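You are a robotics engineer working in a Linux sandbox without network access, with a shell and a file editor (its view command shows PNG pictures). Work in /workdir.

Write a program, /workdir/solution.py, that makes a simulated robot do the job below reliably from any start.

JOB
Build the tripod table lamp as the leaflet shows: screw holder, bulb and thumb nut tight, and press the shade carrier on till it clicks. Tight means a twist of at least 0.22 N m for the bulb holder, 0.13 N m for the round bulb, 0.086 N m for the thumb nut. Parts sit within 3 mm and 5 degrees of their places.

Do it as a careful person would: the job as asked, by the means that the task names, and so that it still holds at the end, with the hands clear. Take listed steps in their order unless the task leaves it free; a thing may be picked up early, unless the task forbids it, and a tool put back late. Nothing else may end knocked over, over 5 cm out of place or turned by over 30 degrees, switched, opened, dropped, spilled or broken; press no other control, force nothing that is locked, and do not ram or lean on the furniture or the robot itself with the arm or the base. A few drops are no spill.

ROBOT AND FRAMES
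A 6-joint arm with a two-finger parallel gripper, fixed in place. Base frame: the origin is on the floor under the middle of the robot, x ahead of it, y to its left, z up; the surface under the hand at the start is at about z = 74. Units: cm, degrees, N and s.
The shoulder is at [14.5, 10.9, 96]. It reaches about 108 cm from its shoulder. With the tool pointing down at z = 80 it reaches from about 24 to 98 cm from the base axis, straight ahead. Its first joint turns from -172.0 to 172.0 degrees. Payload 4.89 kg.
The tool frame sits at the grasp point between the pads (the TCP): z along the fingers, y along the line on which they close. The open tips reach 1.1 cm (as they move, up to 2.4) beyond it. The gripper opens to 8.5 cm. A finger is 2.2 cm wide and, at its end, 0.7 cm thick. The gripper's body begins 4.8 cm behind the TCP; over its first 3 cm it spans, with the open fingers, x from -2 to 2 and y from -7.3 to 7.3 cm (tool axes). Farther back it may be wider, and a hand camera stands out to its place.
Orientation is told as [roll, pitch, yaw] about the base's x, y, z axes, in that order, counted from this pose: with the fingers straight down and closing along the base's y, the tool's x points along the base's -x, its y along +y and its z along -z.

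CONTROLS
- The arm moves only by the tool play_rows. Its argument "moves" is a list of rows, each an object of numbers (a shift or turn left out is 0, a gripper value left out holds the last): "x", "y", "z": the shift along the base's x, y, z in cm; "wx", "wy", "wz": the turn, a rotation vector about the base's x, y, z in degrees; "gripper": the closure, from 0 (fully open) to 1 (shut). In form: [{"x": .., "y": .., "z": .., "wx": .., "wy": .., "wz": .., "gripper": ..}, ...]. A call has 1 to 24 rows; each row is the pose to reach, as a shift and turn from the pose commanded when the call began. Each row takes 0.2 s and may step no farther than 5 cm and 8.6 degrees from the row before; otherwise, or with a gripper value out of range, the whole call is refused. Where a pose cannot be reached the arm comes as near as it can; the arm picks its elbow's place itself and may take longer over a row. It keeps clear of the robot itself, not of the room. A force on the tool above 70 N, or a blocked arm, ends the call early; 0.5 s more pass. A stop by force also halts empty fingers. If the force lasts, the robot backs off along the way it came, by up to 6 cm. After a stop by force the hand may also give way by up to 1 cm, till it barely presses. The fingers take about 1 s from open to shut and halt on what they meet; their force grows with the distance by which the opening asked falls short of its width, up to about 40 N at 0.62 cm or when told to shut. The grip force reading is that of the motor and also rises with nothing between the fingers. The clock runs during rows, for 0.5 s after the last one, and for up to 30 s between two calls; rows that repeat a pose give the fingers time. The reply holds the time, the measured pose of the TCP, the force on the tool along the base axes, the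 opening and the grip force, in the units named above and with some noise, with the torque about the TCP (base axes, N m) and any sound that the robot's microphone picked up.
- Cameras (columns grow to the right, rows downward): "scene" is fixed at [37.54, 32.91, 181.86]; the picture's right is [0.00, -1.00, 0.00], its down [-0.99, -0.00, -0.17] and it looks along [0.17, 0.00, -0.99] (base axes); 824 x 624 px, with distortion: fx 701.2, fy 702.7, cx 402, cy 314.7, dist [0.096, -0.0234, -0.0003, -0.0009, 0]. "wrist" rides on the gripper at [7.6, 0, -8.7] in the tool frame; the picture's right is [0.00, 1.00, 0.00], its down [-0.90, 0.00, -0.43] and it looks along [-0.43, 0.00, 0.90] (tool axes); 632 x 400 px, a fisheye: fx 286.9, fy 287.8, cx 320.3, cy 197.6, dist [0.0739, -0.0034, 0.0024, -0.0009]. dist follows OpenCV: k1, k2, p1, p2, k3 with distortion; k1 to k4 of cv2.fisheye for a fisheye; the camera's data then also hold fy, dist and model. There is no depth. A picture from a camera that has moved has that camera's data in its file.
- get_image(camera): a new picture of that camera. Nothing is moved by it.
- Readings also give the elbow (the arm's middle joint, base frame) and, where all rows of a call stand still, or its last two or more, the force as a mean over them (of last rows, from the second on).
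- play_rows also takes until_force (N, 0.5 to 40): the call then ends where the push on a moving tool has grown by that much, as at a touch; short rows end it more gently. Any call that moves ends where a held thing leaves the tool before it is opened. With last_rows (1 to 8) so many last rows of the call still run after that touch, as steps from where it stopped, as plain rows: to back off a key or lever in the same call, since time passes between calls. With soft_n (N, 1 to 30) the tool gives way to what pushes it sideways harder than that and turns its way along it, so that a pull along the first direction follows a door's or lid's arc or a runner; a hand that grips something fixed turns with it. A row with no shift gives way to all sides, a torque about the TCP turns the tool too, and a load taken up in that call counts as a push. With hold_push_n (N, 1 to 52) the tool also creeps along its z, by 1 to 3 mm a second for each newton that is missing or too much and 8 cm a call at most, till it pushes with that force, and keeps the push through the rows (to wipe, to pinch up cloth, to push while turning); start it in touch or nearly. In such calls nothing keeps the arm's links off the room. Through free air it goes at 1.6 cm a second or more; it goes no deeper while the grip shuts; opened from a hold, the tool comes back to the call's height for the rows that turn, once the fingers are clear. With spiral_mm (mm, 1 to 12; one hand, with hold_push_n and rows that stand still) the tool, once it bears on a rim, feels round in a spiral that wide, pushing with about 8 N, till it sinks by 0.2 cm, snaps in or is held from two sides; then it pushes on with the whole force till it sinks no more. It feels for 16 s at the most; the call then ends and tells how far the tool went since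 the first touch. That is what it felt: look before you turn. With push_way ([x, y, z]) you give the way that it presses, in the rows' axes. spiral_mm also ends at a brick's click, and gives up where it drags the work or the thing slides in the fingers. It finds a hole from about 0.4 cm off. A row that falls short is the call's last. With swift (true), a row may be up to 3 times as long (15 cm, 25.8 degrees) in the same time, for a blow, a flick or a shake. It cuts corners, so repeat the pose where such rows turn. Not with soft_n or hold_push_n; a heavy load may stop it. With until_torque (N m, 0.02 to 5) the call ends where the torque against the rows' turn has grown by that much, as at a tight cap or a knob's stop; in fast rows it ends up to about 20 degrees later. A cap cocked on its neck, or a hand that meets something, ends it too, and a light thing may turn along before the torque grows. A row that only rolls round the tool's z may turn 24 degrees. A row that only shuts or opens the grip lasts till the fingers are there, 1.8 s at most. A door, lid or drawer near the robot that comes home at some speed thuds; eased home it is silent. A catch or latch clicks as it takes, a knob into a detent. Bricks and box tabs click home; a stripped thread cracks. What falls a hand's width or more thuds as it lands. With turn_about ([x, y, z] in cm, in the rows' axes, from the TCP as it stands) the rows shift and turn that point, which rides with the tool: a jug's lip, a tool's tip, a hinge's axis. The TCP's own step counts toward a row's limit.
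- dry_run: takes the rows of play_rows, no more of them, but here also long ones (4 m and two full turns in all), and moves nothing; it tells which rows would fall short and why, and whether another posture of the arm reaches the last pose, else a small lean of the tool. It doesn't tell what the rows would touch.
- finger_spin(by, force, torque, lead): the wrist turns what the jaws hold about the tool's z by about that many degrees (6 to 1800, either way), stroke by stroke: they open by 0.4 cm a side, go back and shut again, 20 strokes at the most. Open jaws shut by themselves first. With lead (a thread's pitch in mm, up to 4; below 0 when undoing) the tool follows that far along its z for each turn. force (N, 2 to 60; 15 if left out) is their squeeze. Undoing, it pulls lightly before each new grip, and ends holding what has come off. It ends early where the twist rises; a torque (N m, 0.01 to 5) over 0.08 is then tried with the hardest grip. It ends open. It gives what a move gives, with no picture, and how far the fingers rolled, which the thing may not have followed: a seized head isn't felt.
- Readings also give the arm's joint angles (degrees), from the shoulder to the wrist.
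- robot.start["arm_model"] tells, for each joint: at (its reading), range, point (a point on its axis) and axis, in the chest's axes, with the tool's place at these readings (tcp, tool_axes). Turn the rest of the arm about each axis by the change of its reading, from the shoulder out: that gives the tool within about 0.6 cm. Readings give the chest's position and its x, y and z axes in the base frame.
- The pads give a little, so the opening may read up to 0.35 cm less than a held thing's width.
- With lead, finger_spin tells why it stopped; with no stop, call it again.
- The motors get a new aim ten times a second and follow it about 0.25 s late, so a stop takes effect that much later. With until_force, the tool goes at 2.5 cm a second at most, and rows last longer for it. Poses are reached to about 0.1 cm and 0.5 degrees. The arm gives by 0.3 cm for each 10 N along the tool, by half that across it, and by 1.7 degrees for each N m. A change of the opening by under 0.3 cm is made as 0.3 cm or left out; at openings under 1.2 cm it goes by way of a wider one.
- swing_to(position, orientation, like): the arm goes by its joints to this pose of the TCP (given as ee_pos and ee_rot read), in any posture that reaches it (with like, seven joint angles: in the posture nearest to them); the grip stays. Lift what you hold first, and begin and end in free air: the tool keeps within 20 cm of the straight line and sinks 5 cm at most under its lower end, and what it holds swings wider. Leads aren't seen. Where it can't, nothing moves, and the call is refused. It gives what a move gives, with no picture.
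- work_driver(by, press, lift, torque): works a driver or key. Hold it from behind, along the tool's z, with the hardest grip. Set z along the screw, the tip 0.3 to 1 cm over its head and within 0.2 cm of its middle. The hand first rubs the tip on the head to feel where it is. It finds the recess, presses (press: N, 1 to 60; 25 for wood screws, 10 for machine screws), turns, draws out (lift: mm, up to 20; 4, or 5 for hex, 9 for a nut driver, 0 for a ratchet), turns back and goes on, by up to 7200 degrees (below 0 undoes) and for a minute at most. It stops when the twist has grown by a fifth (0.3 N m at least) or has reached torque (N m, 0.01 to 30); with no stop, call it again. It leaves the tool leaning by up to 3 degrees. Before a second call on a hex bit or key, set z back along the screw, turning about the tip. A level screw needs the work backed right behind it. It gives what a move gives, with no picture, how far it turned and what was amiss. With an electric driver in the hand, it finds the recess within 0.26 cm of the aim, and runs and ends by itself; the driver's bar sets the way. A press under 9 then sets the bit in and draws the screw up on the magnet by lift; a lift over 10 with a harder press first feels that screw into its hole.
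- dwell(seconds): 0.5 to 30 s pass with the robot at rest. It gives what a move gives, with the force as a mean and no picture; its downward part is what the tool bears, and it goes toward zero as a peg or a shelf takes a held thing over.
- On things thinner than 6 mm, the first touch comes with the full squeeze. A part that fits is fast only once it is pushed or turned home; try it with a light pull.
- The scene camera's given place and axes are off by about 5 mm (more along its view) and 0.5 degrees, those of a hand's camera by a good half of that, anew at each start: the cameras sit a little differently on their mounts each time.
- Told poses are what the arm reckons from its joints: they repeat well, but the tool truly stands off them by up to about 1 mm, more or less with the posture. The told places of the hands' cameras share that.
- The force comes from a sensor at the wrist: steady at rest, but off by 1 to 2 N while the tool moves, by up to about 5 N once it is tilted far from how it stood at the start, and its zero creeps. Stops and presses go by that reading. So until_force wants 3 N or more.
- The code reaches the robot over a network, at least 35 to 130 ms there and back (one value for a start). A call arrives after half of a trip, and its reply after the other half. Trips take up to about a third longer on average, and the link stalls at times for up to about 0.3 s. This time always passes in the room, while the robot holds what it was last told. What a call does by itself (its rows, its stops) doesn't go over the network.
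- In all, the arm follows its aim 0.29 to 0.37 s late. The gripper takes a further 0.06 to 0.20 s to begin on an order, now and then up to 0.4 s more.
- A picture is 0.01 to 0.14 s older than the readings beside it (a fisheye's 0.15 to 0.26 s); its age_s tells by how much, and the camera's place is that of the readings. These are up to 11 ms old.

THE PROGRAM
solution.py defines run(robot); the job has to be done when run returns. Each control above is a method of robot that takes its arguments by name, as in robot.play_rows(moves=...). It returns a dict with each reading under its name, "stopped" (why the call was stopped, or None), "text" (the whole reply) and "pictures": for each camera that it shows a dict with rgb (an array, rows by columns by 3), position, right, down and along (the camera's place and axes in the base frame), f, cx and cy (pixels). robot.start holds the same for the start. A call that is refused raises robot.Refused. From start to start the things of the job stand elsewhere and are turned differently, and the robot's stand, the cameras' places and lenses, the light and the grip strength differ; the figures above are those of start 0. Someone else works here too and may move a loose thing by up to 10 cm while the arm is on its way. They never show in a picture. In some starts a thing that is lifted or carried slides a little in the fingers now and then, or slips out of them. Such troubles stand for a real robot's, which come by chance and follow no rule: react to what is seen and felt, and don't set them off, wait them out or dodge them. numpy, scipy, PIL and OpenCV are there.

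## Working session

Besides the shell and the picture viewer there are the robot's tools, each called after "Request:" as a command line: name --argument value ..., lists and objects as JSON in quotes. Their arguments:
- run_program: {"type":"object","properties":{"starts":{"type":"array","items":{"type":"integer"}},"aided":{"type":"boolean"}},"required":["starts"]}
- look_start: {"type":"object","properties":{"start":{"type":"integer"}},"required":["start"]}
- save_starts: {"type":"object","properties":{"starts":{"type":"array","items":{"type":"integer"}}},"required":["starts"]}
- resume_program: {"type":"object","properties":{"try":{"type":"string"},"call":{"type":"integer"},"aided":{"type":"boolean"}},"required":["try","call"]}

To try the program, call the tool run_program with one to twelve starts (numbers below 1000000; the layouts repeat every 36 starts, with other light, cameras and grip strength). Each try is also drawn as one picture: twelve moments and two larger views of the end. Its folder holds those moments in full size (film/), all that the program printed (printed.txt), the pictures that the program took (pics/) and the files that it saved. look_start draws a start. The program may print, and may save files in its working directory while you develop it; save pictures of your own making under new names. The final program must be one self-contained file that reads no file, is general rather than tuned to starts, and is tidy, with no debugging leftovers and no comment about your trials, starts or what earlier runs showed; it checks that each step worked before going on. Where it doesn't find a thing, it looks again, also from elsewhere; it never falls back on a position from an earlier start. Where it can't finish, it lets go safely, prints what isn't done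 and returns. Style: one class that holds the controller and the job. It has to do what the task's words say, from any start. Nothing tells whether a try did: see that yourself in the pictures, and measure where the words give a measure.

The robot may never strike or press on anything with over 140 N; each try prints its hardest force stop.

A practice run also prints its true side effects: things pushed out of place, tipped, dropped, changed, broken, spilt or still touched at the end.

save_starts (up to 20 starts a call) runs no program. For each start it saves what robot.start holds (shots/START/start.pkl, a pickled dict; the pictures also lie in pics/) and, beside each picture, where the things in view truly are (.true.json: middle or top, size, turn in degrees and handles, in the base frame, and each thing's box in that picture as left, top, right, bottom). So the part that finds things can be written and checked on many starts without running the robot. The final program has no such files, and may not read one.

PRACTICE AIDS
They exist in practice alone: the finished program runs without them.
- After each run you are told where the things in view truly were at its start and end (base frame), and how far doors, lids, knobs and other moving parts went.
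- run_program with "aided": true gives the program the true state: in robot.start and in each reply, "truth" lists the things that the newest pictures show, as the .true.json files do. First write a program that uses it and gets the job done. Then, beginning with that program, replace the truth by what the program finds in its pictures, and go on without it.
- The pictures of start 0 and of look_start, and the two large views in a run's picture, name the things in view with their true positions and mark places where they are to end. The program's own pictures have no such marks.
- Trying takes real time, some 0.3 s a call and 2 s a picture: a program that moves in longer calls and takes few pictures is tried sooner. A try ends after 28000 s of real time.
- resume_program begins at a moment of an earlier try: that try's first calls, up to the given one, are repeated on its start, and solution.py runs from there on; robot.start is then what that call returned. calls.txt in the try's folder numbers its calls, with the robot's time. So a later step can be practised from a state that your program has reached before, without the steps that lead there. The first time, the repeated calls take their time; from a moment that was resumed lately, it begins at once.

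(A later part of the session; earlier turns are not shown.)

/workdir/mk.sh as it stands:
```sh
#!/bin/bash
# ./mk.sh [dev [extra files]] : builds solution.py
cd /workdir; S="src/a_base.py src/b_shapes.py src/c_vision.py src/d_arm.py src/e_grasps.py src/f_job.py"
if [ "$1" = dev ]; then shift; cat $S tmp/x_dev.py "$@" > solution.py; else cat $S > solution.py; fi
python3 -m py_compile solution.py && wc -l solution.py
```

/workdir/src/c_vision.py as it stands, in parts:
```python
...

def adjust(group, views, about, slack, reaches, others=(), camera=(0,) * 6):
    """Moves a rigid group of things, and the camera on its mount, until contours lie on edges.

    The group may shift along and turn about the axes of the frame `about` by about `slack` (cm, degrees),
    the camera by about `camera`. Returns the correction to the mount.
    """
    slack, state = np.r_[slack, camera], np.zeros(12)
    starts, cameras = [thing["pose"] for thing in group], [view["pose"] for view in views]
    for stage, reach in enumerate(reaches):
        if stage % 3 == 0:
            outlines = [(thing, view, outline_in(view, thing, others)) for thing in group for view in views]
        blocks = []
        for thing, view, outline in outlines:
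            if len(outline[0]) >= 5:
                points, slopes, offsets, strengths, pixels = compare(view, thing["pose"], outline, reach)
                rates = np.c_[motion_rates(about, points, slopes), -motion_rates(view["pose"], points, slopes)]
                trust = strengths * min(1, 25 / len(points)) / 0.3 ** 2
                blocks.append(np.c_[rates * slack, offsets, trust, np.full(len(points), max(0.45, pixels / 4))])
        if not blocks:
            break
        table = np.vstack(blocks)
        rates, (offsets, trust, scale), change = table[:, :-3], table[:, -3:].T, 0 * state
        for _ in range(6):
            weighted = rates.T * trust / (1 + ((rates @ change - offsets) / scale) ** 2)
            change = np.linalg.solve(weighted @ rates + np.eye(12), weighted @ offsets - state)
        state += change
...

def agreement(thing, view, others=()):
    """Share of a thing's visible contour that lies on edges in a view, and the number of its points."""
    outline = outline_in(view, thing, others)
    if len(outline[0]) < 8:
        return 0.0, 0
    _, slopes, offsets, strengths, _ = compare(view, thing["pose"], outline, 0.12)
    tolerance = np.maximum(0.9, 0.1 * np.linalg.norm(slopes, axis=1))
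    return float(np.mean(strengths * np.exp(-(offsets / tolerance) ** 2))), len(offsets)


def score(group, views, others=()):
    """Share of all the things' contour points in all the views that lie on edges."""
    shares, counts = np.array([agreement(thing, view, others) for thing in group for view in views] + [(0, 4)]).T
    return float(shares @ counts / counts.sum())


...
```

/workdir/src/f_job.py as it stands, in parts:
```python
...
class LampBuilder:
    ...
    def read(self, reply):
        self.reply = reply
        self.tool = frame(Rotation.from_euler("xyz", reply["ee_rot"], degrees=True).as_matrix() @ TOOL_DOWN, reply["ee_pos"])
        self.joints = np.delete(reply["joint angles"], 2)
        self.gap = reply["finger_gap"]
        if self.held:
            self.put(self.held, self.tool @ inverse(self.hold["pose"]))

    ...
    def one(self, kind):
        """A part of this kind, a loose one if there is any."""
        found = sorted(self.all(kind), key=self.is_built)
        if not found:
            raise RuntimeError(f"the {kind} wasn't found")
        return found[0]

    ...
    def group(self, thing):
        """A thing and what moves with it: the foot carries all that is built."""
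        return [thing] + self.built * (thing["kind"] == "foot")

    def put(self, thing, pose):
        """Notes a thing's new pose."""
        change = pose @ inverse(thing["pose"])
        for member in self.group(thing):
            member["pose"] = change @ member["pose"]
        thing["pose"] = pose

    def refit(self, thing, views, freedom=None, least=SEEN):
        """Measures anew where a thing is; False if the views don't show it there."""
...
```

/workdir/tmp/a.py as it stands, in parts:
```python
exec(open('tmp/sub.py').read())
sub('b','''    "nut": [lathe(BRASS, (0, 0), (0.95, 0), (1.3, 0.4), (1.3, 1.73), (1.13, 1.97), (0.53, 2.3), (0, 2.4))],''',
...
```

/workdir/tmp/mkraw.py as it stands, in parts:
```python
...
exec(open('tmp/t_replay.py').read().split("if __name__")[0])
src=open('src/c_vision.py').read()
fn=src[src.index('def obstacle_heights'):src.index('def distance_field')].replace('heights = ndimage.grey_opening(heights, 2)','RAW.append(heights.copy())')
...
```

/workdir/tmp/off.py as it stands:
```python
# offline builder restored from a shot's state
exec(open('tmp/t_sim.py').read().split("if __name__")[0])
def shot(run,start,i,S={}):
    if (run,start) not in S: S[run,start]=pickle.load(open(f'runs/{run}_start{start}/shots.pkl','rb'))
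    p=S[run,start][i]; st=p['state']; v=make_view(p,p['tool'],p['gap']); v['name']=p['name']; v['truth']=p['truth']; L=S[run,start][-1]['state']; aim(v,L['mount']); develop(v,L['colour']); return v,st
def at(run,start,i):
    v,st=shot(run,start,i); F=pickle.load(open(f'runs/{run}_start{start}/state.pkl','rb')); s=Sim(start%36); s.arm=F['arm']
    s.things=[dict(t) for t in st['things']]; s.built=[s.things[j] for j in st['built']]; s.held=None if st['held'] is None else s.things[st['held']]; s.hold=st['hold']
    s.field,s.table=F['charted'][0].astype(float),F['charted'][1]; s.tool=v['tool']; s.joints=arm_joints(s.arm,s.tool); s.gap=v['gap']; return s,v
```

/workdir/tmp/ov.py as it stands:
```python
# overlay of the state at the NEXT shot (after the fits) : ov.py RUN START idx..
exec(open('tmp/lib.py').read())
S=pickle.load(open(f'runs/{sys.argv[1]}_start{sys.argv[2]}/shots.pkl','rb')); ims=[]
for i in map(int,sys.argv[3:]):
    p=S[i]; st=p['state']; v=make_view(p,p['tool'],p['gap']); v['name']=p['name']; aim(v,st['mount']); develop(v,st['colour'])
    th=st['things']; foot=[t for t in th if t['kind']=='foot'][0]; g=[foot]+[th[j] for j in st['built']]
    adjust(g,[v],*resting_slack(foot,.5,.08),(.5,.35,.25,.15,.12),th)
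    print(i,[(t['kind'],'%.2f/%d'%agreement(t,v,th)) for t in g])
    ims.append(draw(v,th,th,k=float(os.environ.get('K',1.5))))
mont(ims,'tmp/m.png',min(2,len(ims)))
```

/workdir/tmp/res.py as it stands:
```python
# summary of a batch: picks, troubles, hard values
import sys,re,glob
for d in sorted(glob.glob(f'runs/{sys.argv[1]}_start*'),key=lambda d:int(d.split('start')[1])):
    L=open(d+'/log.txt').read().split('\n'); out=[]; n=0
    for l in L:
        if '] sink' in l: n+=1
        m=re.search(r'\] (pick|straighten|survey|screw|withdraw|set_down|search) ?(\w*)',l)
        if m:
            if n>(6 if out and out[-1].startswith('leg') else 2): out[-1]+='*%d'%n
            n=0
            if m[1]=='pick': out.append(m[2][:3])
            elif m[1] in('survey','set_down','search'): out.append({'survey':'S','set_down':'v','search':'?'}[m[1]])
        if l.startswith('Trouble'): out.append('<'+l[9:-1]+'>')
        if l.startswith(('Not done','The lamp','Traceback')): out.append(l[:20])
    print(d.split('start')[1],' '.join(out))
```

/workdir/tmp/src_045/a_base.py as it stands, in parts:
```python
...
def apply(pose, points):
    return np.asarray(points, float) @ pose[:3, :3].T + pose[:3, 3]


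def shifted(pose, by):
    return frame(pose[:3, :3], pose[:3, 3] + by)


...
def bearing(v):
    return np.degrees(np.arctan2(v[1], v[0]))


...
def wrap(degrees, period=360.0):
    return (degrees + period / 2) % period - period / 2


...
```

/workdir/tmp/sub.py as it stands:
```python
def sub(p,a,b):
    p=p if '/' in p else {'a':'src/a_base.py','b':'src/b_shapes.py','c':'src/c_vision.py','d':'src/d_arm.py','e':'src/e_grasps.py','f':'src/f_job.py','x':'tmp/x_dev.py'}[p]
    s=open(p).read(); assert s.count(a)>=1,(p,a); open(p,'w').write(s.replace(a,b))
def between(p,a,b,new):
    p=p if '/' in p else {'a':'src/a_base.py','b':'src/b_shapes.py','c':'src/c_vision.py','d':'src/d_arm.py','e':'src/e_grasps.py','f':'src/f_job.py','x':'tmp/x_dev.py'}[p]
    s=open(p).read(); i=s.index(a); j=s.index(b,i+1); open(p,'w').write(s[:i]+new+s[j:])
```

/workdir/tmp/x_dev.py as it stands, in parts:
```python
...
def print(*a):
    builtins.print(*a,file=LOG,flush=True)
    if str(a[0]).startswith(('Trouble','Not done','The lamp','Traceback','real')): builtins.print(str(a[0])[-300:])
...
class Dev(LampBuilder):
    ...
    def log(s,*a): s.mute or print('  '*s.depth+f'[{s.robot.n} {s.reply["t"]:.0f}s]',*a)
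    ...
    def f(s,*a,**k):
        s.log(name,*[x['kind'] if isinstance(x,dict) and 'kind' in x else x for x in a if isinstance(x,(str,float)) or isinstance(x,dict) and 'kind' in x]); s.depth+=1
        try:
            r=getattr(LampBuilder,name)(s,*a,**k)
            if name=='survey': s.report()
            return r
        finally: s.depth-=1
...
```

Request:
resume_program --try "053_start27" --call 781 --aided true

```text
start 27: the program ran to its end; ended at 1714 s after 8 calls; force stops 0; side effects: none; picture: runs/055_start27/film.png
truly, at the start (base frame, cm): lamp foot middle [29.1, 72.1, 82.1], turned 82.0 degrees; lamp leg middle [48.3, 65.6, 74.7], turned -47.0 degrees; lamp leg middle [51.9, 58.4, 74.7], turned -42.0 degrees; lamp leg middle [60.1, 54.3, 74.7], turned -53.0 degrees; lamp hub middle [39.0, 56.9, 75.0], turned 58.0 degrees; drum shade middle [17.9, 96.5, 79.3], turned 169.0 degrees; bulb holder middle [36.8, 27.4, 75.8], turned -74.0 degrees; round bulb middle [27.7, 48.5, 75.5], turned -103.0 degrees; shade carrier middle [14.4, 56.6, 75.8], turned -40.0 degrees; thumb nut middle [8.0, 75.7, 75.2], turned -90.0 degrees; block letter middle [53.4, 35.7, 77.4], turned -45.0 degrees; block letter middle [59.0, 30.1, 77.4], turned -45.0 degrees; bulb stand middle [49.9, 43.5, 75.0], turned -45.0 degrees; block letter middle [59.8, 42.1, 77.4], turned -45.0 degrees; block letter middle [64.7, 24.4, 77.4], turned -45.0 degrees; block letter middle [65.4, 36.4, 77.4], turned -45.0 degrees
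truly, at the end (base frame, cm): lamp foot middle [30.1, 45.9, 82.1], turned 41.0 degrees; lamp leg middle [26.8, 45.3, 81.6], turned 11.0 degrees; lamp leg middle [31.3, 49.0, 81.6], turned 72.0 degrees; lamp leg middle [32.3, 43.3, 81.6], turned 131.0 degrees; lamp hub middle [30.0, 45.8, 88.0], turned 81.0 degrees; drum shade middle [30.0, 45.9, 95.3], turned 41.0 degrees; bulb holder middle [30.1, 45.9, 90.8], turned -89.0 degrees; round bulb middle [30.1, 45.9, 94.4], turned -157.0 degrees; shade carrier middle [30.1, 45.9, 95.4], turned -138.0 degrees; thumb nut middle [30.1, 45.9, 101.8], turned 86.0 degrees; bulb stand middle [49.7, 43.5, 75.0], turned -45.0 degrees; block letter middle [53.4, 35.7, 77.4], turned -45.0 degrees
real 21 s cpu 6 s mem 152 MB
```

```bash
cd /workdir && cat runs/055_start27/log.txt | cut -c1-300
```

```text
[0 1693s] line_up nut
  [2 1694s] find_turn shade True 0.93 [-0.    0.02 -0.   -0.    0.   -0.04] err [ 0.06  0.15 -0.08] tilt 0.4/0 yaw 0.2
  [3 1701s] sink 0.52 of 1.00 False z 103.44 calls 1 F [-2.8, -0.1, 12.2]
  [5 1702s] find_turn shade True 0.93 [ 0.    0.01 -0.48 -0.01  0.   -1.01] err [ 0.06  0.06 -0.06] tilt 0.4/0 yaw 0.1
[-2.6, 0.0, 12.1]
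[7 1710s] withdraw
real 21 s cpu 6 s mem 152 MB
```

```bash
cd /workdir && grep -n -B12 "Trouble" runs/053_start27/log.txt | cut -c1-200; grep -A1 "straighten leg" runs/053*/log.txt runs/047*/log.txt | grep refit | awk '{print $7, $8}' | tr '\n' ' '; python3 tmp/ov.py 053 27 43 60 61 62
```

```text
90-    [281 549s] held gap 0.93 F [-0.2, 0.4, -14.0]
91-    [286 570s] sink 4.28 of 5.56 True z 74.16 calls 4 F [0.6, 0.7, -12.4]
92-    [294 580s] find_turn foot True 0.50 [-0.03  0.07  0.    0.    0.   -3.6 ] err [-0.03  0.06 -0.11] tilt 0.0/0 yaw 1.6
93-[294 580s] fit hub
94-  [294 580s] straighten leg
95-    [298 594s] refit foot ['43'] OK 0.47 moved [-0.01  0.03 -0.09  0.    0.    0.  ] err [-0.04  0.09 -0.21] tilt 0.0/0 yaw 1.6
96-    [306 606s] sink 0.00 of 1.20 True z 86.79 calls 2 F [-0.1, 0.0, 0.2]
97-  [308 609s] straighten leg
98-    [313 620s] refit foot ['44'] OK 0.42 moved [ 0.06  0.04 -0.05  0.    0.   -0.  ] err [ 0.02  0.14 -0.25] tilt 0.0/0 yaw 1.6
99-    [319 630s] sink 0.00 of 1.20 True z 86.73 calls 2 F [0.0, -0.3, -0.3]
100-  [321 634s] straighten leg
101-    [325 639s] refit foot ['45'] NO 0.37 moved [0. 0. 0. 0. 0. 0.] err [ 0.02  0.14 -0.25] tilt 0.0/0 yaw 1.6
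102:Trouble: the leg isn't where it was.
OK 0.40 OK 0.38 OK 0.51 OK 0.40 OK 0.44 OK 0.53 OK 0.41 OK 0.37 OK 0.53 OK 0.47 OK 0.42 NO 0.37 OK 0.44 OK 0.41 OK 0.47 OK 0.46 OK 0.39 OK 0.54 OK 0.48 OK 0.35 OK 0.47 OK 0.42 OK 0.39 OK 0.52 OK 0.44 OK 0.41 OK 0.54 OK 0.44 OK 0.37 OK 0.51 OK 0.38 OK 0.41 OK 0.53 OK 0.43 OK 0.38 OK 0.50 OK 0.38 OK 0.42 OK 0.52 OK 0.47 OK 0.43 OK 0.43 OK 0.42 OK 0.40 OK 0.49 OK 0.56 OK 0.51 OK 0.39 43 [('foot', '0.78/214'), ('leg', '0.20/152'), ('leg', '0.72/47'), ('leg', '0.18/85')]
60 [('foot', '0.86/214'), ('leg', '0.16/152'), ('leg', '0.26/100'), ('leg', '0.15/93')]
61 [('foot', '0.76/215'), ('leg', '0.43/99'), ('leg', '0.12/154'), ('leg', '0.31/35')]
62 [('foot', '0.99/278'), ('leg', '0.01/153'), ('leg', '0.03/153'), ('leg', '0.31/15')]
```

View /workdir/tmp/m.png

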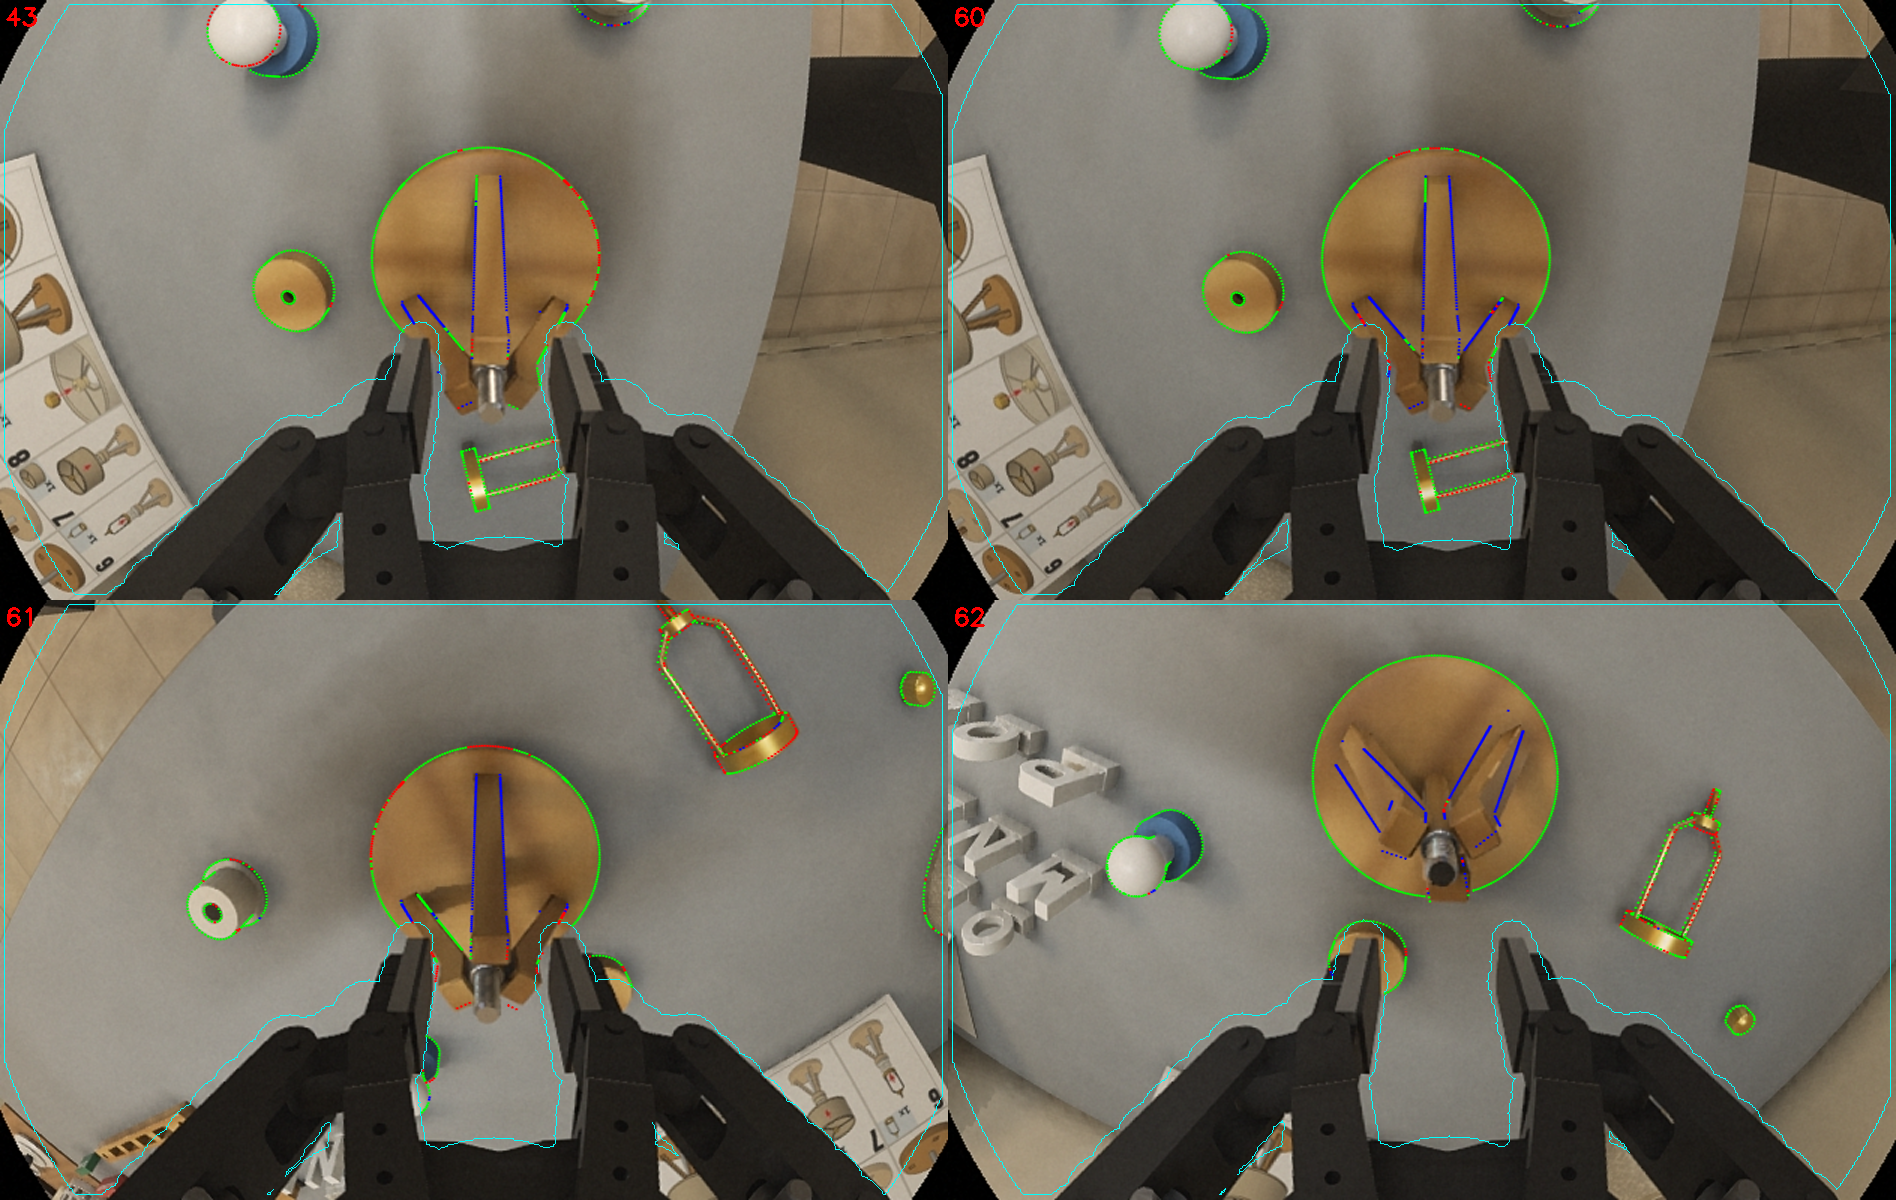

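```bash
cd /workdir && python3 tmp/ov.py 053 27 44 45; cat > tmp/t1.py <<'E'
exec(open('tmp/off.py').read())
np.set_printoptions(precision=2,suppress=True)
s,v=at('053',27,45); f=s.one('foot'); print(f['pose'][:3,3],[agreement(t,v,s.things) for t in s.group(f)])
st=f['pose']; adjust(s.group(f),[v],st,(0.4,0.4,0.08,0,0,0),(0.5, 0.35, 0.25, 0.15, 0.12),s.things); print(f['pose'][:3,3],[agreement(t,v,s.things) for t in s.group(f)])
E
python3 tmp/t1.py
```

```text
44 [('foot', '0.68/214'), ('leg', '0.47/96'), ('leg', '0.09/152'), ('leg', '0.30/94')]
45 [('foot', '0.56/279'), ('leg', '0.06/153'), ('leg', '0.09/153'), ('leg', '0.48/10')]
[30.12 46.04 73.75] [(0.6790683745241315, 276), (0.08437302996158738, 153), (0.12730832305025297, 151), (0.13387272392365038, 15)]
[29.89 46.02 73.64] [(0.39181741213595367, 275), (0.05757810091344331, 151), (0.1544936186748206, 149), (0.5554768429359408, 15)]
```

View /workdir/tmp/m.png

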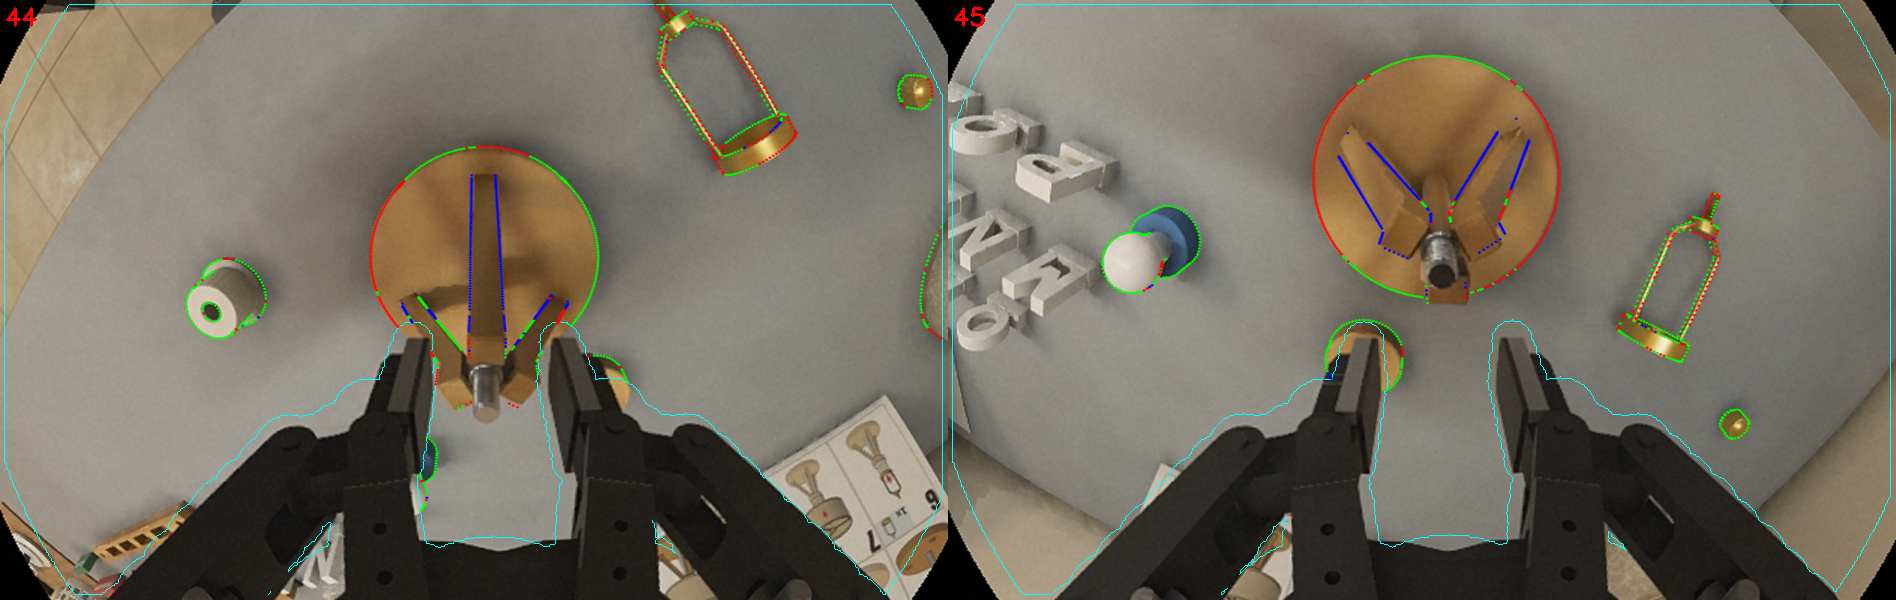

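```bash
cd /workdir && cat > tmp/t1.py <<'E'
exec(open('tmp/off.py').read())
import re
np.set_printoptions(precision=2,suppress=True)
src=open('src/c_vision.py').read(); fn=src[src.index('def adjust'):src.index('def agreement')]
cases=[]
for d in sorted(glob.glob('runs/053*')):
    st=int(d.split('start')[1])
    for m in re.finditer(r"refit foot \['(\d+)'\]",open(d+'/log.txt').read()): cases.append((st,int(m.group(1))))
R={w:[] for w in (1,.2,.05)}; last=None
for st,i in cases:
    if st!=last: shot.__defaults__[0].clear(); last=st
    s,v=at('053',st,i); f=s.one('foot'); n=len(s.built)
    if not n or n>6: continue
    U=[u for u in v['truth'] if u['name']=='lamp foot']
    if not U: continue
    p0=shifted(f['pose'],(74-f['pose'][2,3])*Z)
    for w in R:
        exec(fn.replace('/ 0.3 ** 2','/ 0.3 ** 2 * (%s if thing["kind"]=="leg" else 1)'%w))
        s.put(f,p0); s.refit(f,[v],least=0)
        R[w].append((st,n,*(apply(f['pose'],[0,0,8.1])-U[0]['centre']),wrap(bearing(f['pose'][:3,0])-U[0]['yaw']+90,120),score([f],[v],s.things)))
for w,r in R.items():
    r=np.array(r)
    for st in set(r[:,0]): k=r[:,0]==st; r[k,2:5]-=np.median(r[k,2:5],0)
    for name,k in (('1-2',r[:,1]<3),('3',r[:,1]==3),('4+',r[:,1]>3)):
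        print(w,name,k.sum(),'rms',np.sqrt((r[k,2:6]**2).mean(0)),'max',abs(r[k,2:6]).max(0),'score %.2f min %.2f'%(r[k,6].mean(),r[k,6].min()))
E
time python3 tmp/t1.py
```

```text
1 1-2 32 rms [0.04 0.05 0.   0.5 ] max [0.09 0.12 0.   1.3 ] score 0.76 min 0.54
1 3 40 rms [0.04 0.04 0.   1.27] max [0.12 0.09 0.   2.45] score 0.80 min 0.42
1 4+ 48 rms [0.07 0.07 0.   1.12] max [0.27 0.25 0.   2.45] score 0.66 min 0.00
0.2 1-2 32 rms [0.04 0.05 0.   0.5 ] max [0.09 0.12 0.   1.3 ] score 0.76 min 0.54
0.2 3 40 rms [0.04 0.04 0.   1.27] max [0.12 0.09 0.   2.45] score 0.80 min 0.42
0.2 4+ 48 rms [0.07 0.07 0.   1.12] max [0.27 0.25 0.   2.45] score 0.66 min 0.00
0.05 1-2 32 rms [0.04 0.05 0.   0.5 ] max [0.09 0.12 0.   1.3 ] score 0.76 min 0.54
0.05 3 40 rms [0.04 0.04 0.   1.27] max [0.12 0.09 0.   2.45] score 0.80 min 0.42
0.05 4+ 48 rms [0.07 0.07 0.   1.12] max [0.27 0.25 0.   2.45] score 0.66 min 0.00
real	0m29.429s
user	0m28.226s
sys	0m1.340s
```

```bash
cd /workdir && sed -i 's/s.refit(f,\[v\],least=0)/LampBuilder.refit(s,f,[v],least=0)/' tmp/t1.py && python3 tmp/t1.py
```

```text
1 1-2 32 rms [0.04 0.05 0.02 0.89] max [0.1  0.11 0.08 3.03] score 0.91 min 0.72
1 3 40 rms [0.05 0.04 0.07 1.27] max [0.21 0.13 0.21 2.45] score 0.87 min 0.28
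1 4+ 48 rms [0.09 0.08 0.04 1.12] max [0.31 0.24 0.15 2.45] score 0.70 min 0.00
0.2 1-2 32 rms [0.04 0.05 0.02 0.33] max [0.11 0.12 0.06 0.8 ] score 0.93 min 0.84
0.2 3 40 rms [0.03 0.03 0.02 1.27] max [0.07 0.1  0.05 2.45] score 0.93 min 0.83
0.2 4+ 48 rms [0.09 0.08 0.05 1.12] max [0.31 0.24 0.16 2.45] score 0.70 min 0.00
0.05 1-2 32 rms [0.04 0.05 0.02 0.32] max [0.11 0.12 0.06 0.65] score 0.93 min 0.85
0.05 3 40 rms [0.03 0.03 0.02 1.27] max [0.07 0.1  0.04 2.45] score 0.93 min 0.83
0.05 4+ 48 rms [0.09 0.08 0.05 1.12] max [0.31 0.23 0.16 2.45] score 0.69 min 0.00
```

```bash
cd /workdir && python3 - <<'E'
exec(open('tmp/sub.py').read())
sub('c','''                trust = strengths * min(1, 25 / len(points)) / 0.3 ** 2
''','''                play = 2.5 if thing["kind"] == "leg" and thing is not group[0] else 1
                trust = strengths * min(1, 25 / len(points)) / (0.3 * play) ** 2
''')
sub('c','''    the camera by about `camera`. Returns the correction to the mount.''','''    the camera by about `camera`; legs count less, for their play in the sockets. Returns the correction to the mount.''')
E
cat >> tmp/t1.py <<'E'
r=np.array(R[1]); print(r[(r[:,1]>3)&((r[:,6]<.45)|(abs(r[:,2:4]).max(1)>.25))])
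E
sed -i 's/R={w:\[\] for w in (1,.2,.05)}/R={1:[]}/; s/        exec(fn.*$//; s/R\[w\].append((st,n,/R[w].append((st+i\/1000,n,/; s/for st in set(r\[:,0\]): k=r\[:,0\]==st/for st in set(r[:,0]\/\/1): k=r[:,0]\/\/1==st/; s/precision=2/precision=3/' tmp/t1.py; python3 tmp/t1.py
```

```text
1 1-2 32 rms [0.039 0.047 0.021 0.324] max [0.113 0.117 0.063 0.708] score 0.93 min 0.85
1 3 40 rms [0.028 0.03  0.021 1.273] max [0.068 0.1   0.043 2.454] score 0.93 min 0.83
1 4+ 48 rms [0.092 0.081 0.047 1.121] max [0.308 0.235 0.161 2.454] score 0.70 min 0.00
[[16.1    6.    -0.083 -0.347  0.     1.557  0.   ]
 [16.101  6.    -0.013 -0.189 -0.031  1.557  0.   ]
 [21.046  6.    -0.289  0.088  0.012 -0.271  0.   ]
 [21.047  6.    -0.119  0.126  0.018 -0.271  0.   ]
 [24.061  6.    -0.261 -0.181  0.017  0.472  0.   ]
 [24.062  6.    -0.222 -0.098 -0.041  0.472  0.   ]
 [29.076  6.    -0.034 -0.22   0.013  0.551  0.   ]
 [29.077  6.    -0.027 -0.097 -0.013  0.551  0.   ]
 [30.059  6.    -0.081  0.012  0.028 -1.454  0.   ]
 [30.06   6.    -0.121 -0.145 -0.048 -1.454  0.   ]
 [32.053  6.    -0.313 -0.011  0.084 -0.192  0.   ]
 [32.054  6.    -0.227  0.005 -0.002 -0.192  0.   ]]
```

```bash
cd /workdir
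./mk.sh dev
```

```text
2220 solution.py
```

Request:
run_program --starts '[35,36,43,46,47,51,59,70]' --aided true

```text
start 35: the program ran to its end; ended at 1601 s after 706 calls; force stops 0; side effects: none; picture: runs/056_start35/film.png
truly, at the start (base frame, cm): lamp foot middle [35.1, 57.1, 82.1], turned -17.0 degrees; lamp leg middle [53.0, 53.3, 74.7], turned -52.0 degrees; lamp leg middle [55.0, 41.3, 74.7], turned -38.0 degrees; lamp leg middle [69.0, 42.8, 74.7], turned -50.0 degrees; lamp hub middle [46.3, 68.3, 75.0], turned 86.0 degrees; drum shade middle [32.8, 92.3, 79.3], turned 48.0 degrees; bulb holder middle [23.2, 39.9, 75.8], turned 48.0 degrees; round bulb middle [56.3, 21.7, 75.5], turned 115.0 degrees; shade carrier middle [23.4, 74.7, 75.8], turned -82.0 degrees; thumb nut middle [40.9, 74.9, 75.2], turned -150.0 degrees; block letter middle [64.0, 25.1, 77.4], turned -45.0 degrees; bulb stand middle [60.5, 32.9, 75.0], turned -45.0 degrees; block letter middle [69.7, 19.4, 77.4], turned -45.0 degrees; block letter middle [70.4, 31.5, 77.4], turned -45.0 degrees; block letter middle [75.3, 13.8, 77.4], turned -45.0 degrees
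truly, at the end (base frame, cm): lamp foot middle [24.0, 54.0, 82.1], turned -94.0 degrees; lamp leg middle [20.6, 54.2, 81.6], turned -2.0 degrees; lamp hub middle [24.0, 53.9, 88.0], turned 98.0 degrees; drum shade middle [23.9, 54.0, 95.3], turned -92.0 degrees; bulb holder middle [24.0, 54.0, 90.8], turned 20.0 degrees; round bulb middle [24.0, 54.0, 94.4], turned -105.0 degrees; shade carrier middle [24.0, 54.0, 95.4], turned 148.0 degrees; thumb nut middle [24.0, 54.0, 101.8], turned 53.0 degrees
The lamp is built.
real 886 s cpu 78 s mem 289 MB

start 36: the program ran to its end; ended at 1734 s after 792 calls; force stops 0; side effects: none; picture: runs/056_start36/film.png
truly, at the start (base frame, cm): lamp foot middle [66.3, 32.3, 82.1], turned -66.0 degrees; lamp leg middle [68.3, 17.3, 74.7], turned -88.0 degrees; lamp leg middle [66.9, 6.7, 74.7], turned -90.0 degrees; lamp leg middle [69.1, -4.3, 74.7], turned -98.0 degrees; lamp hub middle [48.6, 31.4, 75.0], turned -42.0 degrees; drum shade middle [77.5, 55.9, 79.3], turned 176.0 degrees; bulb holder middle [41.1, 11.5, 75.8], turned 0.0 degrees; round bulb middle [50.6, 6.4, 75.5], turned 42.0 degrees; shade carrier middle [49.5, 47.7, 75.8], turned 8.0 degrees; thumb nut middle [61.6, 61.4, 75.2], turned 57.0 degrees
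truly, at the end (base frame, cm): lamp foot middle [68.1, 23.9, 82.1], turned -130.0 degrees; lamp leg middle [67.5, 20.6, 81.6], turned -100.0 degrees; lamp leg middle [65.5, 26.1, 81.6], turned 140.0 degrees; lamp hub middle [68.0, 23.9, 88.0], turned -45.0 degrees; drum shade middle [68.1, 23.9, 95.3], turned -9.0 degrees; bulb holder middle [68.1, 23.9, 90.8], turned -42.0 degrees; round bulb middle [68.1, 23.9, 94.4], turned 163.0 degrees; shade carrier middle [68.1, 23.9, 95.4], turned -8.0 degrees; thumb nut middle [68.1, 23.9, 101.7], turned -142.0 degrees; bulb stand middle [56.0, -4.5, 75.0], turned -90.0 degrees
Trouble: the leg isn't between the fingers.
The lamp is built.
real 920 s cpu 82 s mem 282 MB

start 43: the program ran to its end; ended at 1876 s after 856 calls; force stops 0; side effects: none; picture: runs/056_start43/film.png
truly, at the start (base frame, cm): lamp foot middle [71.6, 39.2, 82.1], turned 9.0 degrees; lamp leg middle [81.4, 17.6, 74.7], turned -88.0 degrees; lamp leg middle [81.8, 10.0, 74.7], turned -88.0 degrees; lamp leg middle [83.0, -0.6, 74.7], turned -80.0 degrees; lamp hub middle [53.9, 30.2, 75.0], turned -54.0 degrees; drum shade middle [80.0, 58.5, 79.3], turned -90.0 degrees; bulb holder middle [72.2, 25.0, 75.8], turned -4.0 degrees; round bulb middle [46.4, 20.0, 75.5], turned 108.0 degrees; shade carrier middle [57.5, 62.9, 75.8], turned 171.0 degrees; thumb nut middle [66.6, 56.7, 75.2], turned -66.0 degrees; block letter middle [63.0, -15.5, 77.4], turned -90.0 degrees; block letter middle [63.0, -23.5, 77.4], turned -90.0 degrees; block letter middle [63.0, -7.5, 77.4], turned -90.0 degrees; block letter middle [72.0, -15.5, 77.4], turned -90.0 degrees; block letter middle [72.0, -23.5, 77.4], turned -90.0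 degrees; block letter middle [72.0, -7.5, 77.4], turned -90.0 degrees
truly, at the end (base frame, cm): lamp foot middle [44.2, 40.1, 82.1], turned -140.0 degrees; lamp leg middle [47.6, 40.6, 81.6], turned 11.0 degrees; lamp leg middle [43.0, 36.9, 81.6], turned 70.0 degrees; lamp leg middle [42.1, 42.7, 81.6], turned 130.0 degrees; lamp hub middle [44.1, 40.1, 88.0], turned -70.0 degrees; drum shade middle [44.2, 40.0, 95.3], turned 104.0 degrees; bulb holder middle [44.2, 40.1, 90.8], turned -16.0 degrees; round bulb middle [44.2, 40.1, 94.4], turned -177.0 degrees; shade carrier middle [44.2, 40.1, 95.4], turned 45.0 degrees; thumb nut middle [44.2, 40.1, 101.7], turned 124.0 degrees
Trouble: the leg isn't where it was.
The lamp is built.
real 1038 s cpu 93 s mem 282 MB

start 46: the program ran to its end; ended at 1779 s after 832 calls; force stops 0; side effects: none; picture: runs/056_start46/film.png
truly, at the start (base frame, cm): lamp foot middle [17.7, 70.2, 82.1], turned -156.0 degrees; lamp leg middle [53.6, 62.8, 74.7], turned -11.0 degrees; lamp leg middle [56.0, 49.9, 74.7], turned -50.0 degrees; lamp leg middle [67.1, 48.1, 74.7], turned -44.0 degrees; lamp hub middle [45.1, 51.6, 75.0], turned -43.0 degrees; drum shade middle [28.9, 91.7, 79.3], turned 39.0 degrees; bulb holder middle [29.3, 60.2, 75.8], turned 146.0 degrees; round bulb middle [43.6, 34.7, 75.5], turned -154.0 degrees; shade carrier middle [38.3, 39.6, 75.8], turned -27.0 degrees; thumb nut middle [35.8, 79.2, 75.2], turned -76.0 degrees; bulb stand middle [56.9, 36.4, 75.0], turned -45.0 degrees; lamp leaflet middle [63.7, 79.7, 87.3], turned -46.0 degrees
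truly, at the end (base frame, cm): lamp foot middle [15.6, 72.3, 82.1], turned -79.0 degrees; lamp leg middle [17.8, 69.7, 81.6], turned -47.0 degrees; lamp leg middle [12.3, 71.7, 81.6], turned -169.0 degrees; lamp hub middle [15.6, 72.4, 88.0], turned -21.0 degrees; drum shade middle [15.7, 72.3, 95.2], turned -79.0 degrees; bulb holder middle [15.6, 72.3, 90.8], turned 97.0 degrees; round bulb middle [15.6, 72.3, 94.4], turned 162.0 degrees; shade carrier middle [15.6, 72.3, 95.4], turned 41.0 degrees; thumb nut middle [15.6, 72.3, 101.7], turned 138.0 degrees
Trouble: the carrier doesn't lie as it seemed.
The lamp is built.
real 974 s cpu 83 s mem 298 MB

start 47: the program ran to its end; ended at 1714 s after 771 calls; force stops 0; side effects: none; picture: runs/056_start47/film.png
truly, at the start (base frame, cm): lamp foot middle [42.0, 75.7, 82.1], turned -15.0 degrees; lamp leg middle [55.1, 66.6, 74.7], turned -45.0 degrees; lamp leg middle [61.2, 62.1, 74.7], turned -43.0 degrees; lamp leg middle [65.8, 53.7, 74.7], turned -36.0 degrees; lamp hub middle [45.9, 41.0, 75.0], turned -35.0 degrees; drum shade middle [20.9, 98.2, 79.3], turned -122.0 degrees; bulb holder middle [47.4, 57.5, 75.8], turned -22.0 degrees; round bulb middle [73.7, 48.0, 75.5], turned 13.0 degrees; shade carrier middle [16.8, 68.5, 75.8], turned -178.0 degrees; thumb nut middle [21.6, 57.9, 75.2], turned -39.0 degrees; block letter middle [60.5, 35.7, 77.4], turned -45.0 degrees; block letter middle [66.1, 30.1, 77.4], turned -45.0 degrees; block letter middle [71.8, 24.4, 77.4], turned -45.0 degrees; block letter middle [66.8, 42.1, 77.4], turned -45.0 degrees; block letter middle [72.5, 36.4, 77.4], turned -45.0 degrees; bulb stand middle [56.9, 43.5, 75.0], turned -45.0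 degrees
truly, at the end (base frame, cm): lamp foot middle [36.1, 69.9, 82.1], turned -91.0 degrees; lamp leg middle [37.7, 66.9, 81.6], turned 120.0 degrees; lamp leg middle [32.7, 70.0, 81.6], turned -1.0 degrees; lamp hub middle [36.1, 70.0, 88.0], turned -22.0 degrees; drum shade middle [36.1, 69.9, 95.3], turned 151.0 degrees; bulb holder middle [36.1, 69.9, 90.8], turned -50.0 degrees; round bulb middle [36.1, 69.9, 94.4], turned 125.0 degrees; shade carrier middle [36.1, 69.9, 95.4], turned 35.0 degrees; thumb nut middle [36.2, 69.9, 101.8], turned 163.0 degrees
The lamp is built.
real 943 s cpu 67 s mem 277 MB

start 51: the program ran to its end; ended at 1619 s after 702 calls; force stops 0; side effects: none; picture: runs/056_start51/film.png
truly, at the start (base frame, cm): lamp foot middle [48.3, 20.9, 82.1], turned -110.0 degrees; lamp leg middle [68.2, 13.0, 74.7], turned -96.0 degrees; lamp leg middle [70.4, 4.7, 74.7], turned -93.0 degrees; lamp leg middle [70.8, -2.7, 74.7], turned -91.0 degrees; lamp hub middle [71.5, 27.4, 75.0], turned -128.0 degrees; drum shade middle [70.2, 54.6, 79.3], turned -106.0 degrees; bulb holder middle [73.0, -12.5, 75.8], turned -73.0 degrees; round bulb middle [43.4, -5.6, 75.5], turned -138.0 degrees; shade carrier middle [55.7, 38.0, 80.0], turned -114.0 degrees; thumb nut middle [51.5, 52.3, 75.2], turned -54.0 degrees; block letter middle [62.0, -12.5, 77.4], turned -90.0 degrees; block letter middle [53.0, -12.5, 77.4], turned -90.0 degrees; block letter middle [62.0, -20.5, 77.4], turned -90.0 degrees; block letter middle [71.0, -20.5, 77.4], turned -90.0 degrees; block letter middle [53.0, -20.5, 77.4], turned -90.0 degrees; bulb stand middle [56.0, -4.5, 75.0], turned -90.0 degrees
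truly, at the end (base frame, cm): lamp foot middle [54.1, 16.1, 82.1], turned -154.0 degrees; lamp leg middle [57.5, 15.8, 81.6], turned 176.0 degrees; lamp leg middle [52.2, 13.4, 81.6], turned -123.0 degrees; lamp leg middle [52.7, 19.2, 81.6], turned 116.0 degrees; lamp hub middle [54.2, 16.1, 88.0], turned -160.0 degrees; drum shade middle [54.1, 16.2, 95.2], turned 86.0 degrees; bulb holder middle [54.1, 16.1, 90.8], turned -110.0 degrees; round bulb middle [54.1, 16.1, 94.4], turned 168.0 degrees; shade carrier middle [54.1, 16.1, 95.4], turned -154.0 degrees; thumb nut middle [54.1, 16.1, 101.7], turned 105.0 degrees; bulb stand middle [55.9, -4.4, 75.0], turned -90.0 degrees; block letter middle [53.0, -12.5, 77.4], turned -90.0 degrees
The lamp is built.
real 898 s cpu 77 s mem 263 MB

start 59: the program ran to its end; ended at 1677 s after 765 calls; force stops 0; side effects: none; picture: runs/056_start59/film.png
truly, at the start (base frame, cm): lamp foot middle [46.5, 68.4, 82.1], turned -102.0 degrees; lamp leg middle [62.4, 58.5, 74.7], turned -45.0 degrees; lamp leg middle [67.9, 53.7, 74.7], turned -45.0 degrees; lamp leg middle [73.2, 48.4, 74.7], turned -45.0 degrees; lamp hub middle [52.7, 37.6, 75.0], turned 63.0 degrees; drum shade middle [29.3, 93.5, 79.3], turned 133.0 degrees; bulb holder middle [41.0, 43.9, 75.8], turned -129.0 degrees; round bulb middle [83.2, 54.2, 75.5], turned 124.0 degrees; shade carrier middle [29.8, 56.3, 75.8], turned 11.0 degrees; thumb nut middle [28.2, 70.9, 75.2], turned 174.0 degrees; block letter middle [73.2, 23.0, 77.4], turned -45.0 degrees; block letter middle [78.8, 17.3, 77.4], turned -45.0 degrees; block letter middle [67.5, 28.6, 77.4], turned -45.0 degrees; block letter middle [79.5, 29.3, 77.4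], turned -45.0 degrees; bulb stand middle [64.0, 36.4, 75.0], turned -45.0 degrees; block letter middle [85.2, 23.7, 77.4], turned -45.0 degrees
truly, at the end (base frame, cm): lamp foot middle [56.1, 55.9, 82.1], turned 142.0 degrees; lamp leg middle [52.7, 56.4, 81.6], turned -6.0 degrees; lamp leg middle [57.3, 52.7, 81.6], turned 112.0 degrees; lamp hub middle [56.1, 55.8, 88.0], turned 92.0 degrees; drum shade middle [56.1, 55.8, 95.3], turned 25.0 degrees; bulb holder middle [56.1, 55.9, 90.8], turned -176.0 degrees; round bulb middle [56.1, 55.9, 94.4], turned -148.0 degrees; shade carrier middle [56.1, 55.9, 95.4], turned 25.0 degrees; thumb nut middle [56.1, 55.9, 101.8], turned -15.0 degrees
The lamp is built.
real 910 s cpu 65 s mem 289 MB

start 70: the program ran to its end; ended at 1879 s after 876 calls; force stops 0; side effects: none; picture: runs/056_start70/film.png
truly, at the start (base frame, cm): lamp foot middle [31.4, 67.8, 82.1], turned -153.0 degrees; lamp leg middle [44.7, 59.5, 74.7], turned -54.0 degrees; lamp leg middle [51.8, 55.0, 74.7], turned -46.0 degrees; lamp leg middle [60.0, 51.9, 74.7], turned -50.0 degrees; lamp hub middle [35.8, 35.4, 75.0], turned -39.0 degrees; drum shade middle [16.6, 83.8, 79.3], turned 136.0 degrees; bulb holder middle [31.6, 46.4, 75.8], turned 108.0 degrees; round bulb middle [45.0, 33.9, 77.8], turned -57.0 degrees; shade carrier middle [10.5, 62.0, 75.8], turned 37.0 degrees; thumb nut middle [24.1, 55.2, 75.2], turned -179.0 degrees; block letter middle [53.4, 28.6, 77.4], turned -45.0 degrees; bulb stand middle [45.0, 33.9, 75.0], turned -57.0 degrees; block letter middle [59.8, 35.0, 77.4], turned -45.0 degrees; block letter middle [59.0, 23.0, 77.4], turned -45.0 degrees; block letter middle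 [65.4, 29.3, 77.4], turned -45.0 degrees; block letter middle [64.7, 17.3, 77.4], turned -45.0 degrees
truly, at the end (base frame, cm): lamp foot middle [32.0, 68.1, 82.1], turned 150.0 degrees; lamp leg middle [33.7, 65.2, 81.6], turned -58.0 degrees; lamp leg middle [28.6, 68.2, 81.6], turned 0.0 degrees; lamp hub middle [32.0, 68.2, 88.0], turned -22.0 degrees; drum shade middle [32.0, 68.1, 95.2], turned 31.0 degrees; bulb holder middle [32.0, 68.1, 90.8], turned 78.0 degrees; round bulb middle [32.0, 68.1, 94.4], turned -31.0 degrees; shade carrier middle [32.0, 68.1, 95.4], turned 32.0 degrees; thumb nut middle [32.0, 68.1, 101.7], turned -21.0 degrees; bulb stand middle [45.0, 33.9, 75.0], turned -57.0 degrees
Trouble: the leg slipped out of the fingers.
Trouble: the leg isn't where it was.
The lamp is built.
real 1026 s cpu 106 s mem 323 MB
```

```bash
cd /workdir; python3 tmp/res.py 056; grep -l "hardest press\|leant" runs/056*/log.txt; grep -B6 -A1 "Trouble" runs/056_start36/log.txt runs/056_start46/log.txt | cut -d/ -f3- | cut -c1-220
```

```text
35 S leg leg foo leg bul v bul*3 foo hub hol bul car sha nut The lamp is built.
36 S leg leg <the leg isn't between the fingers> S ? foo leg foo leg bul*3 nut v foo hub hol bul car sha nut The lamp is built.
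43 S leg leg <the leg isn't where it was> S ? foo leg leg v foo leg bul*3 car v foo hub hol bul car sha nut The lamp is built.
46 S leg foo leg*12 foo leg bul*3 foo hub hol bul car <the carrier doesn't lie as it seemed> S car sha nut The lamp is built.
47 S leg leg leg v foo leg bul v bul foo hub hol bul*3 car sha nut The lamp is built.
51 S leg foo leg foo leg hol v bul foo hub hol bul car sha nut The lamp is built.
59 S leg leg foo leg bul v bul foo hub hol bul car*3 sha nut The lamp is built.
70 S leg foo leg foo leg <the leg slipped out of the fingers> S ? leg <the leg isn't where it was> S ? leg foo hub hol bul car sha nut The lamp is built.
log.txt-    [99 210s] sink 1.12 of 1.60 True z 75.12 calls 2 F [0.0, -0.3, 4.5]
log.txt-  [103 215s] refit leg ['20'] OK 0.83 moved [-0.04  0.06  0.07 -0.14 -0.58  1.98] err [-0.01  0.07  0.12] tilt 179.4/0
log.txt-[103 215s] fit_leg
log.txt-  [103 215s] insert leg
log.txt-    [103 215s] pick leg [67.  7. 75.] cost 0.00 q [ -1.  52.  69.  84. 105. -18.]
log.txt-    [108 224s] refit leg ['21'] OK 0.88 moved [ 0.02  0.05  0.   -0.    0.    0.05] err [ 0.11 -0.    0.03] tilt 90.0/90
log.txt:Trouble: the leg isn't between the fingers.
log.txt-[117 240s] survey
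--
log.txt-      [547 1135s] twist 0.160 q6 -33 F [0.2, 0.6, 3.0]
log.txt-      [554 1143s] twist 0.208 q6 -25 F [0.3, -0.1, 3.0]
log.txt-[556 1147s] fit carrier
log.txt-  [556 1147s] insert carrier
log.txt-    [556 1147s] pick carrier [41. 45. 77.] cost 0.00 q [ 29.  30. 137. 189.  76. 149.]
log.txt-    [562 1164s] refit carrier ['55'] OK 0.87 moved [ -1.07   0.46   0.05 -10.39 -23.    -0.66] err [-0.12  0.03  0.01] tilt 101.2/101
log.txt:Trouble: the carrier doesn't lie as it seemed.
log.txt-[563 1167s] survey
```

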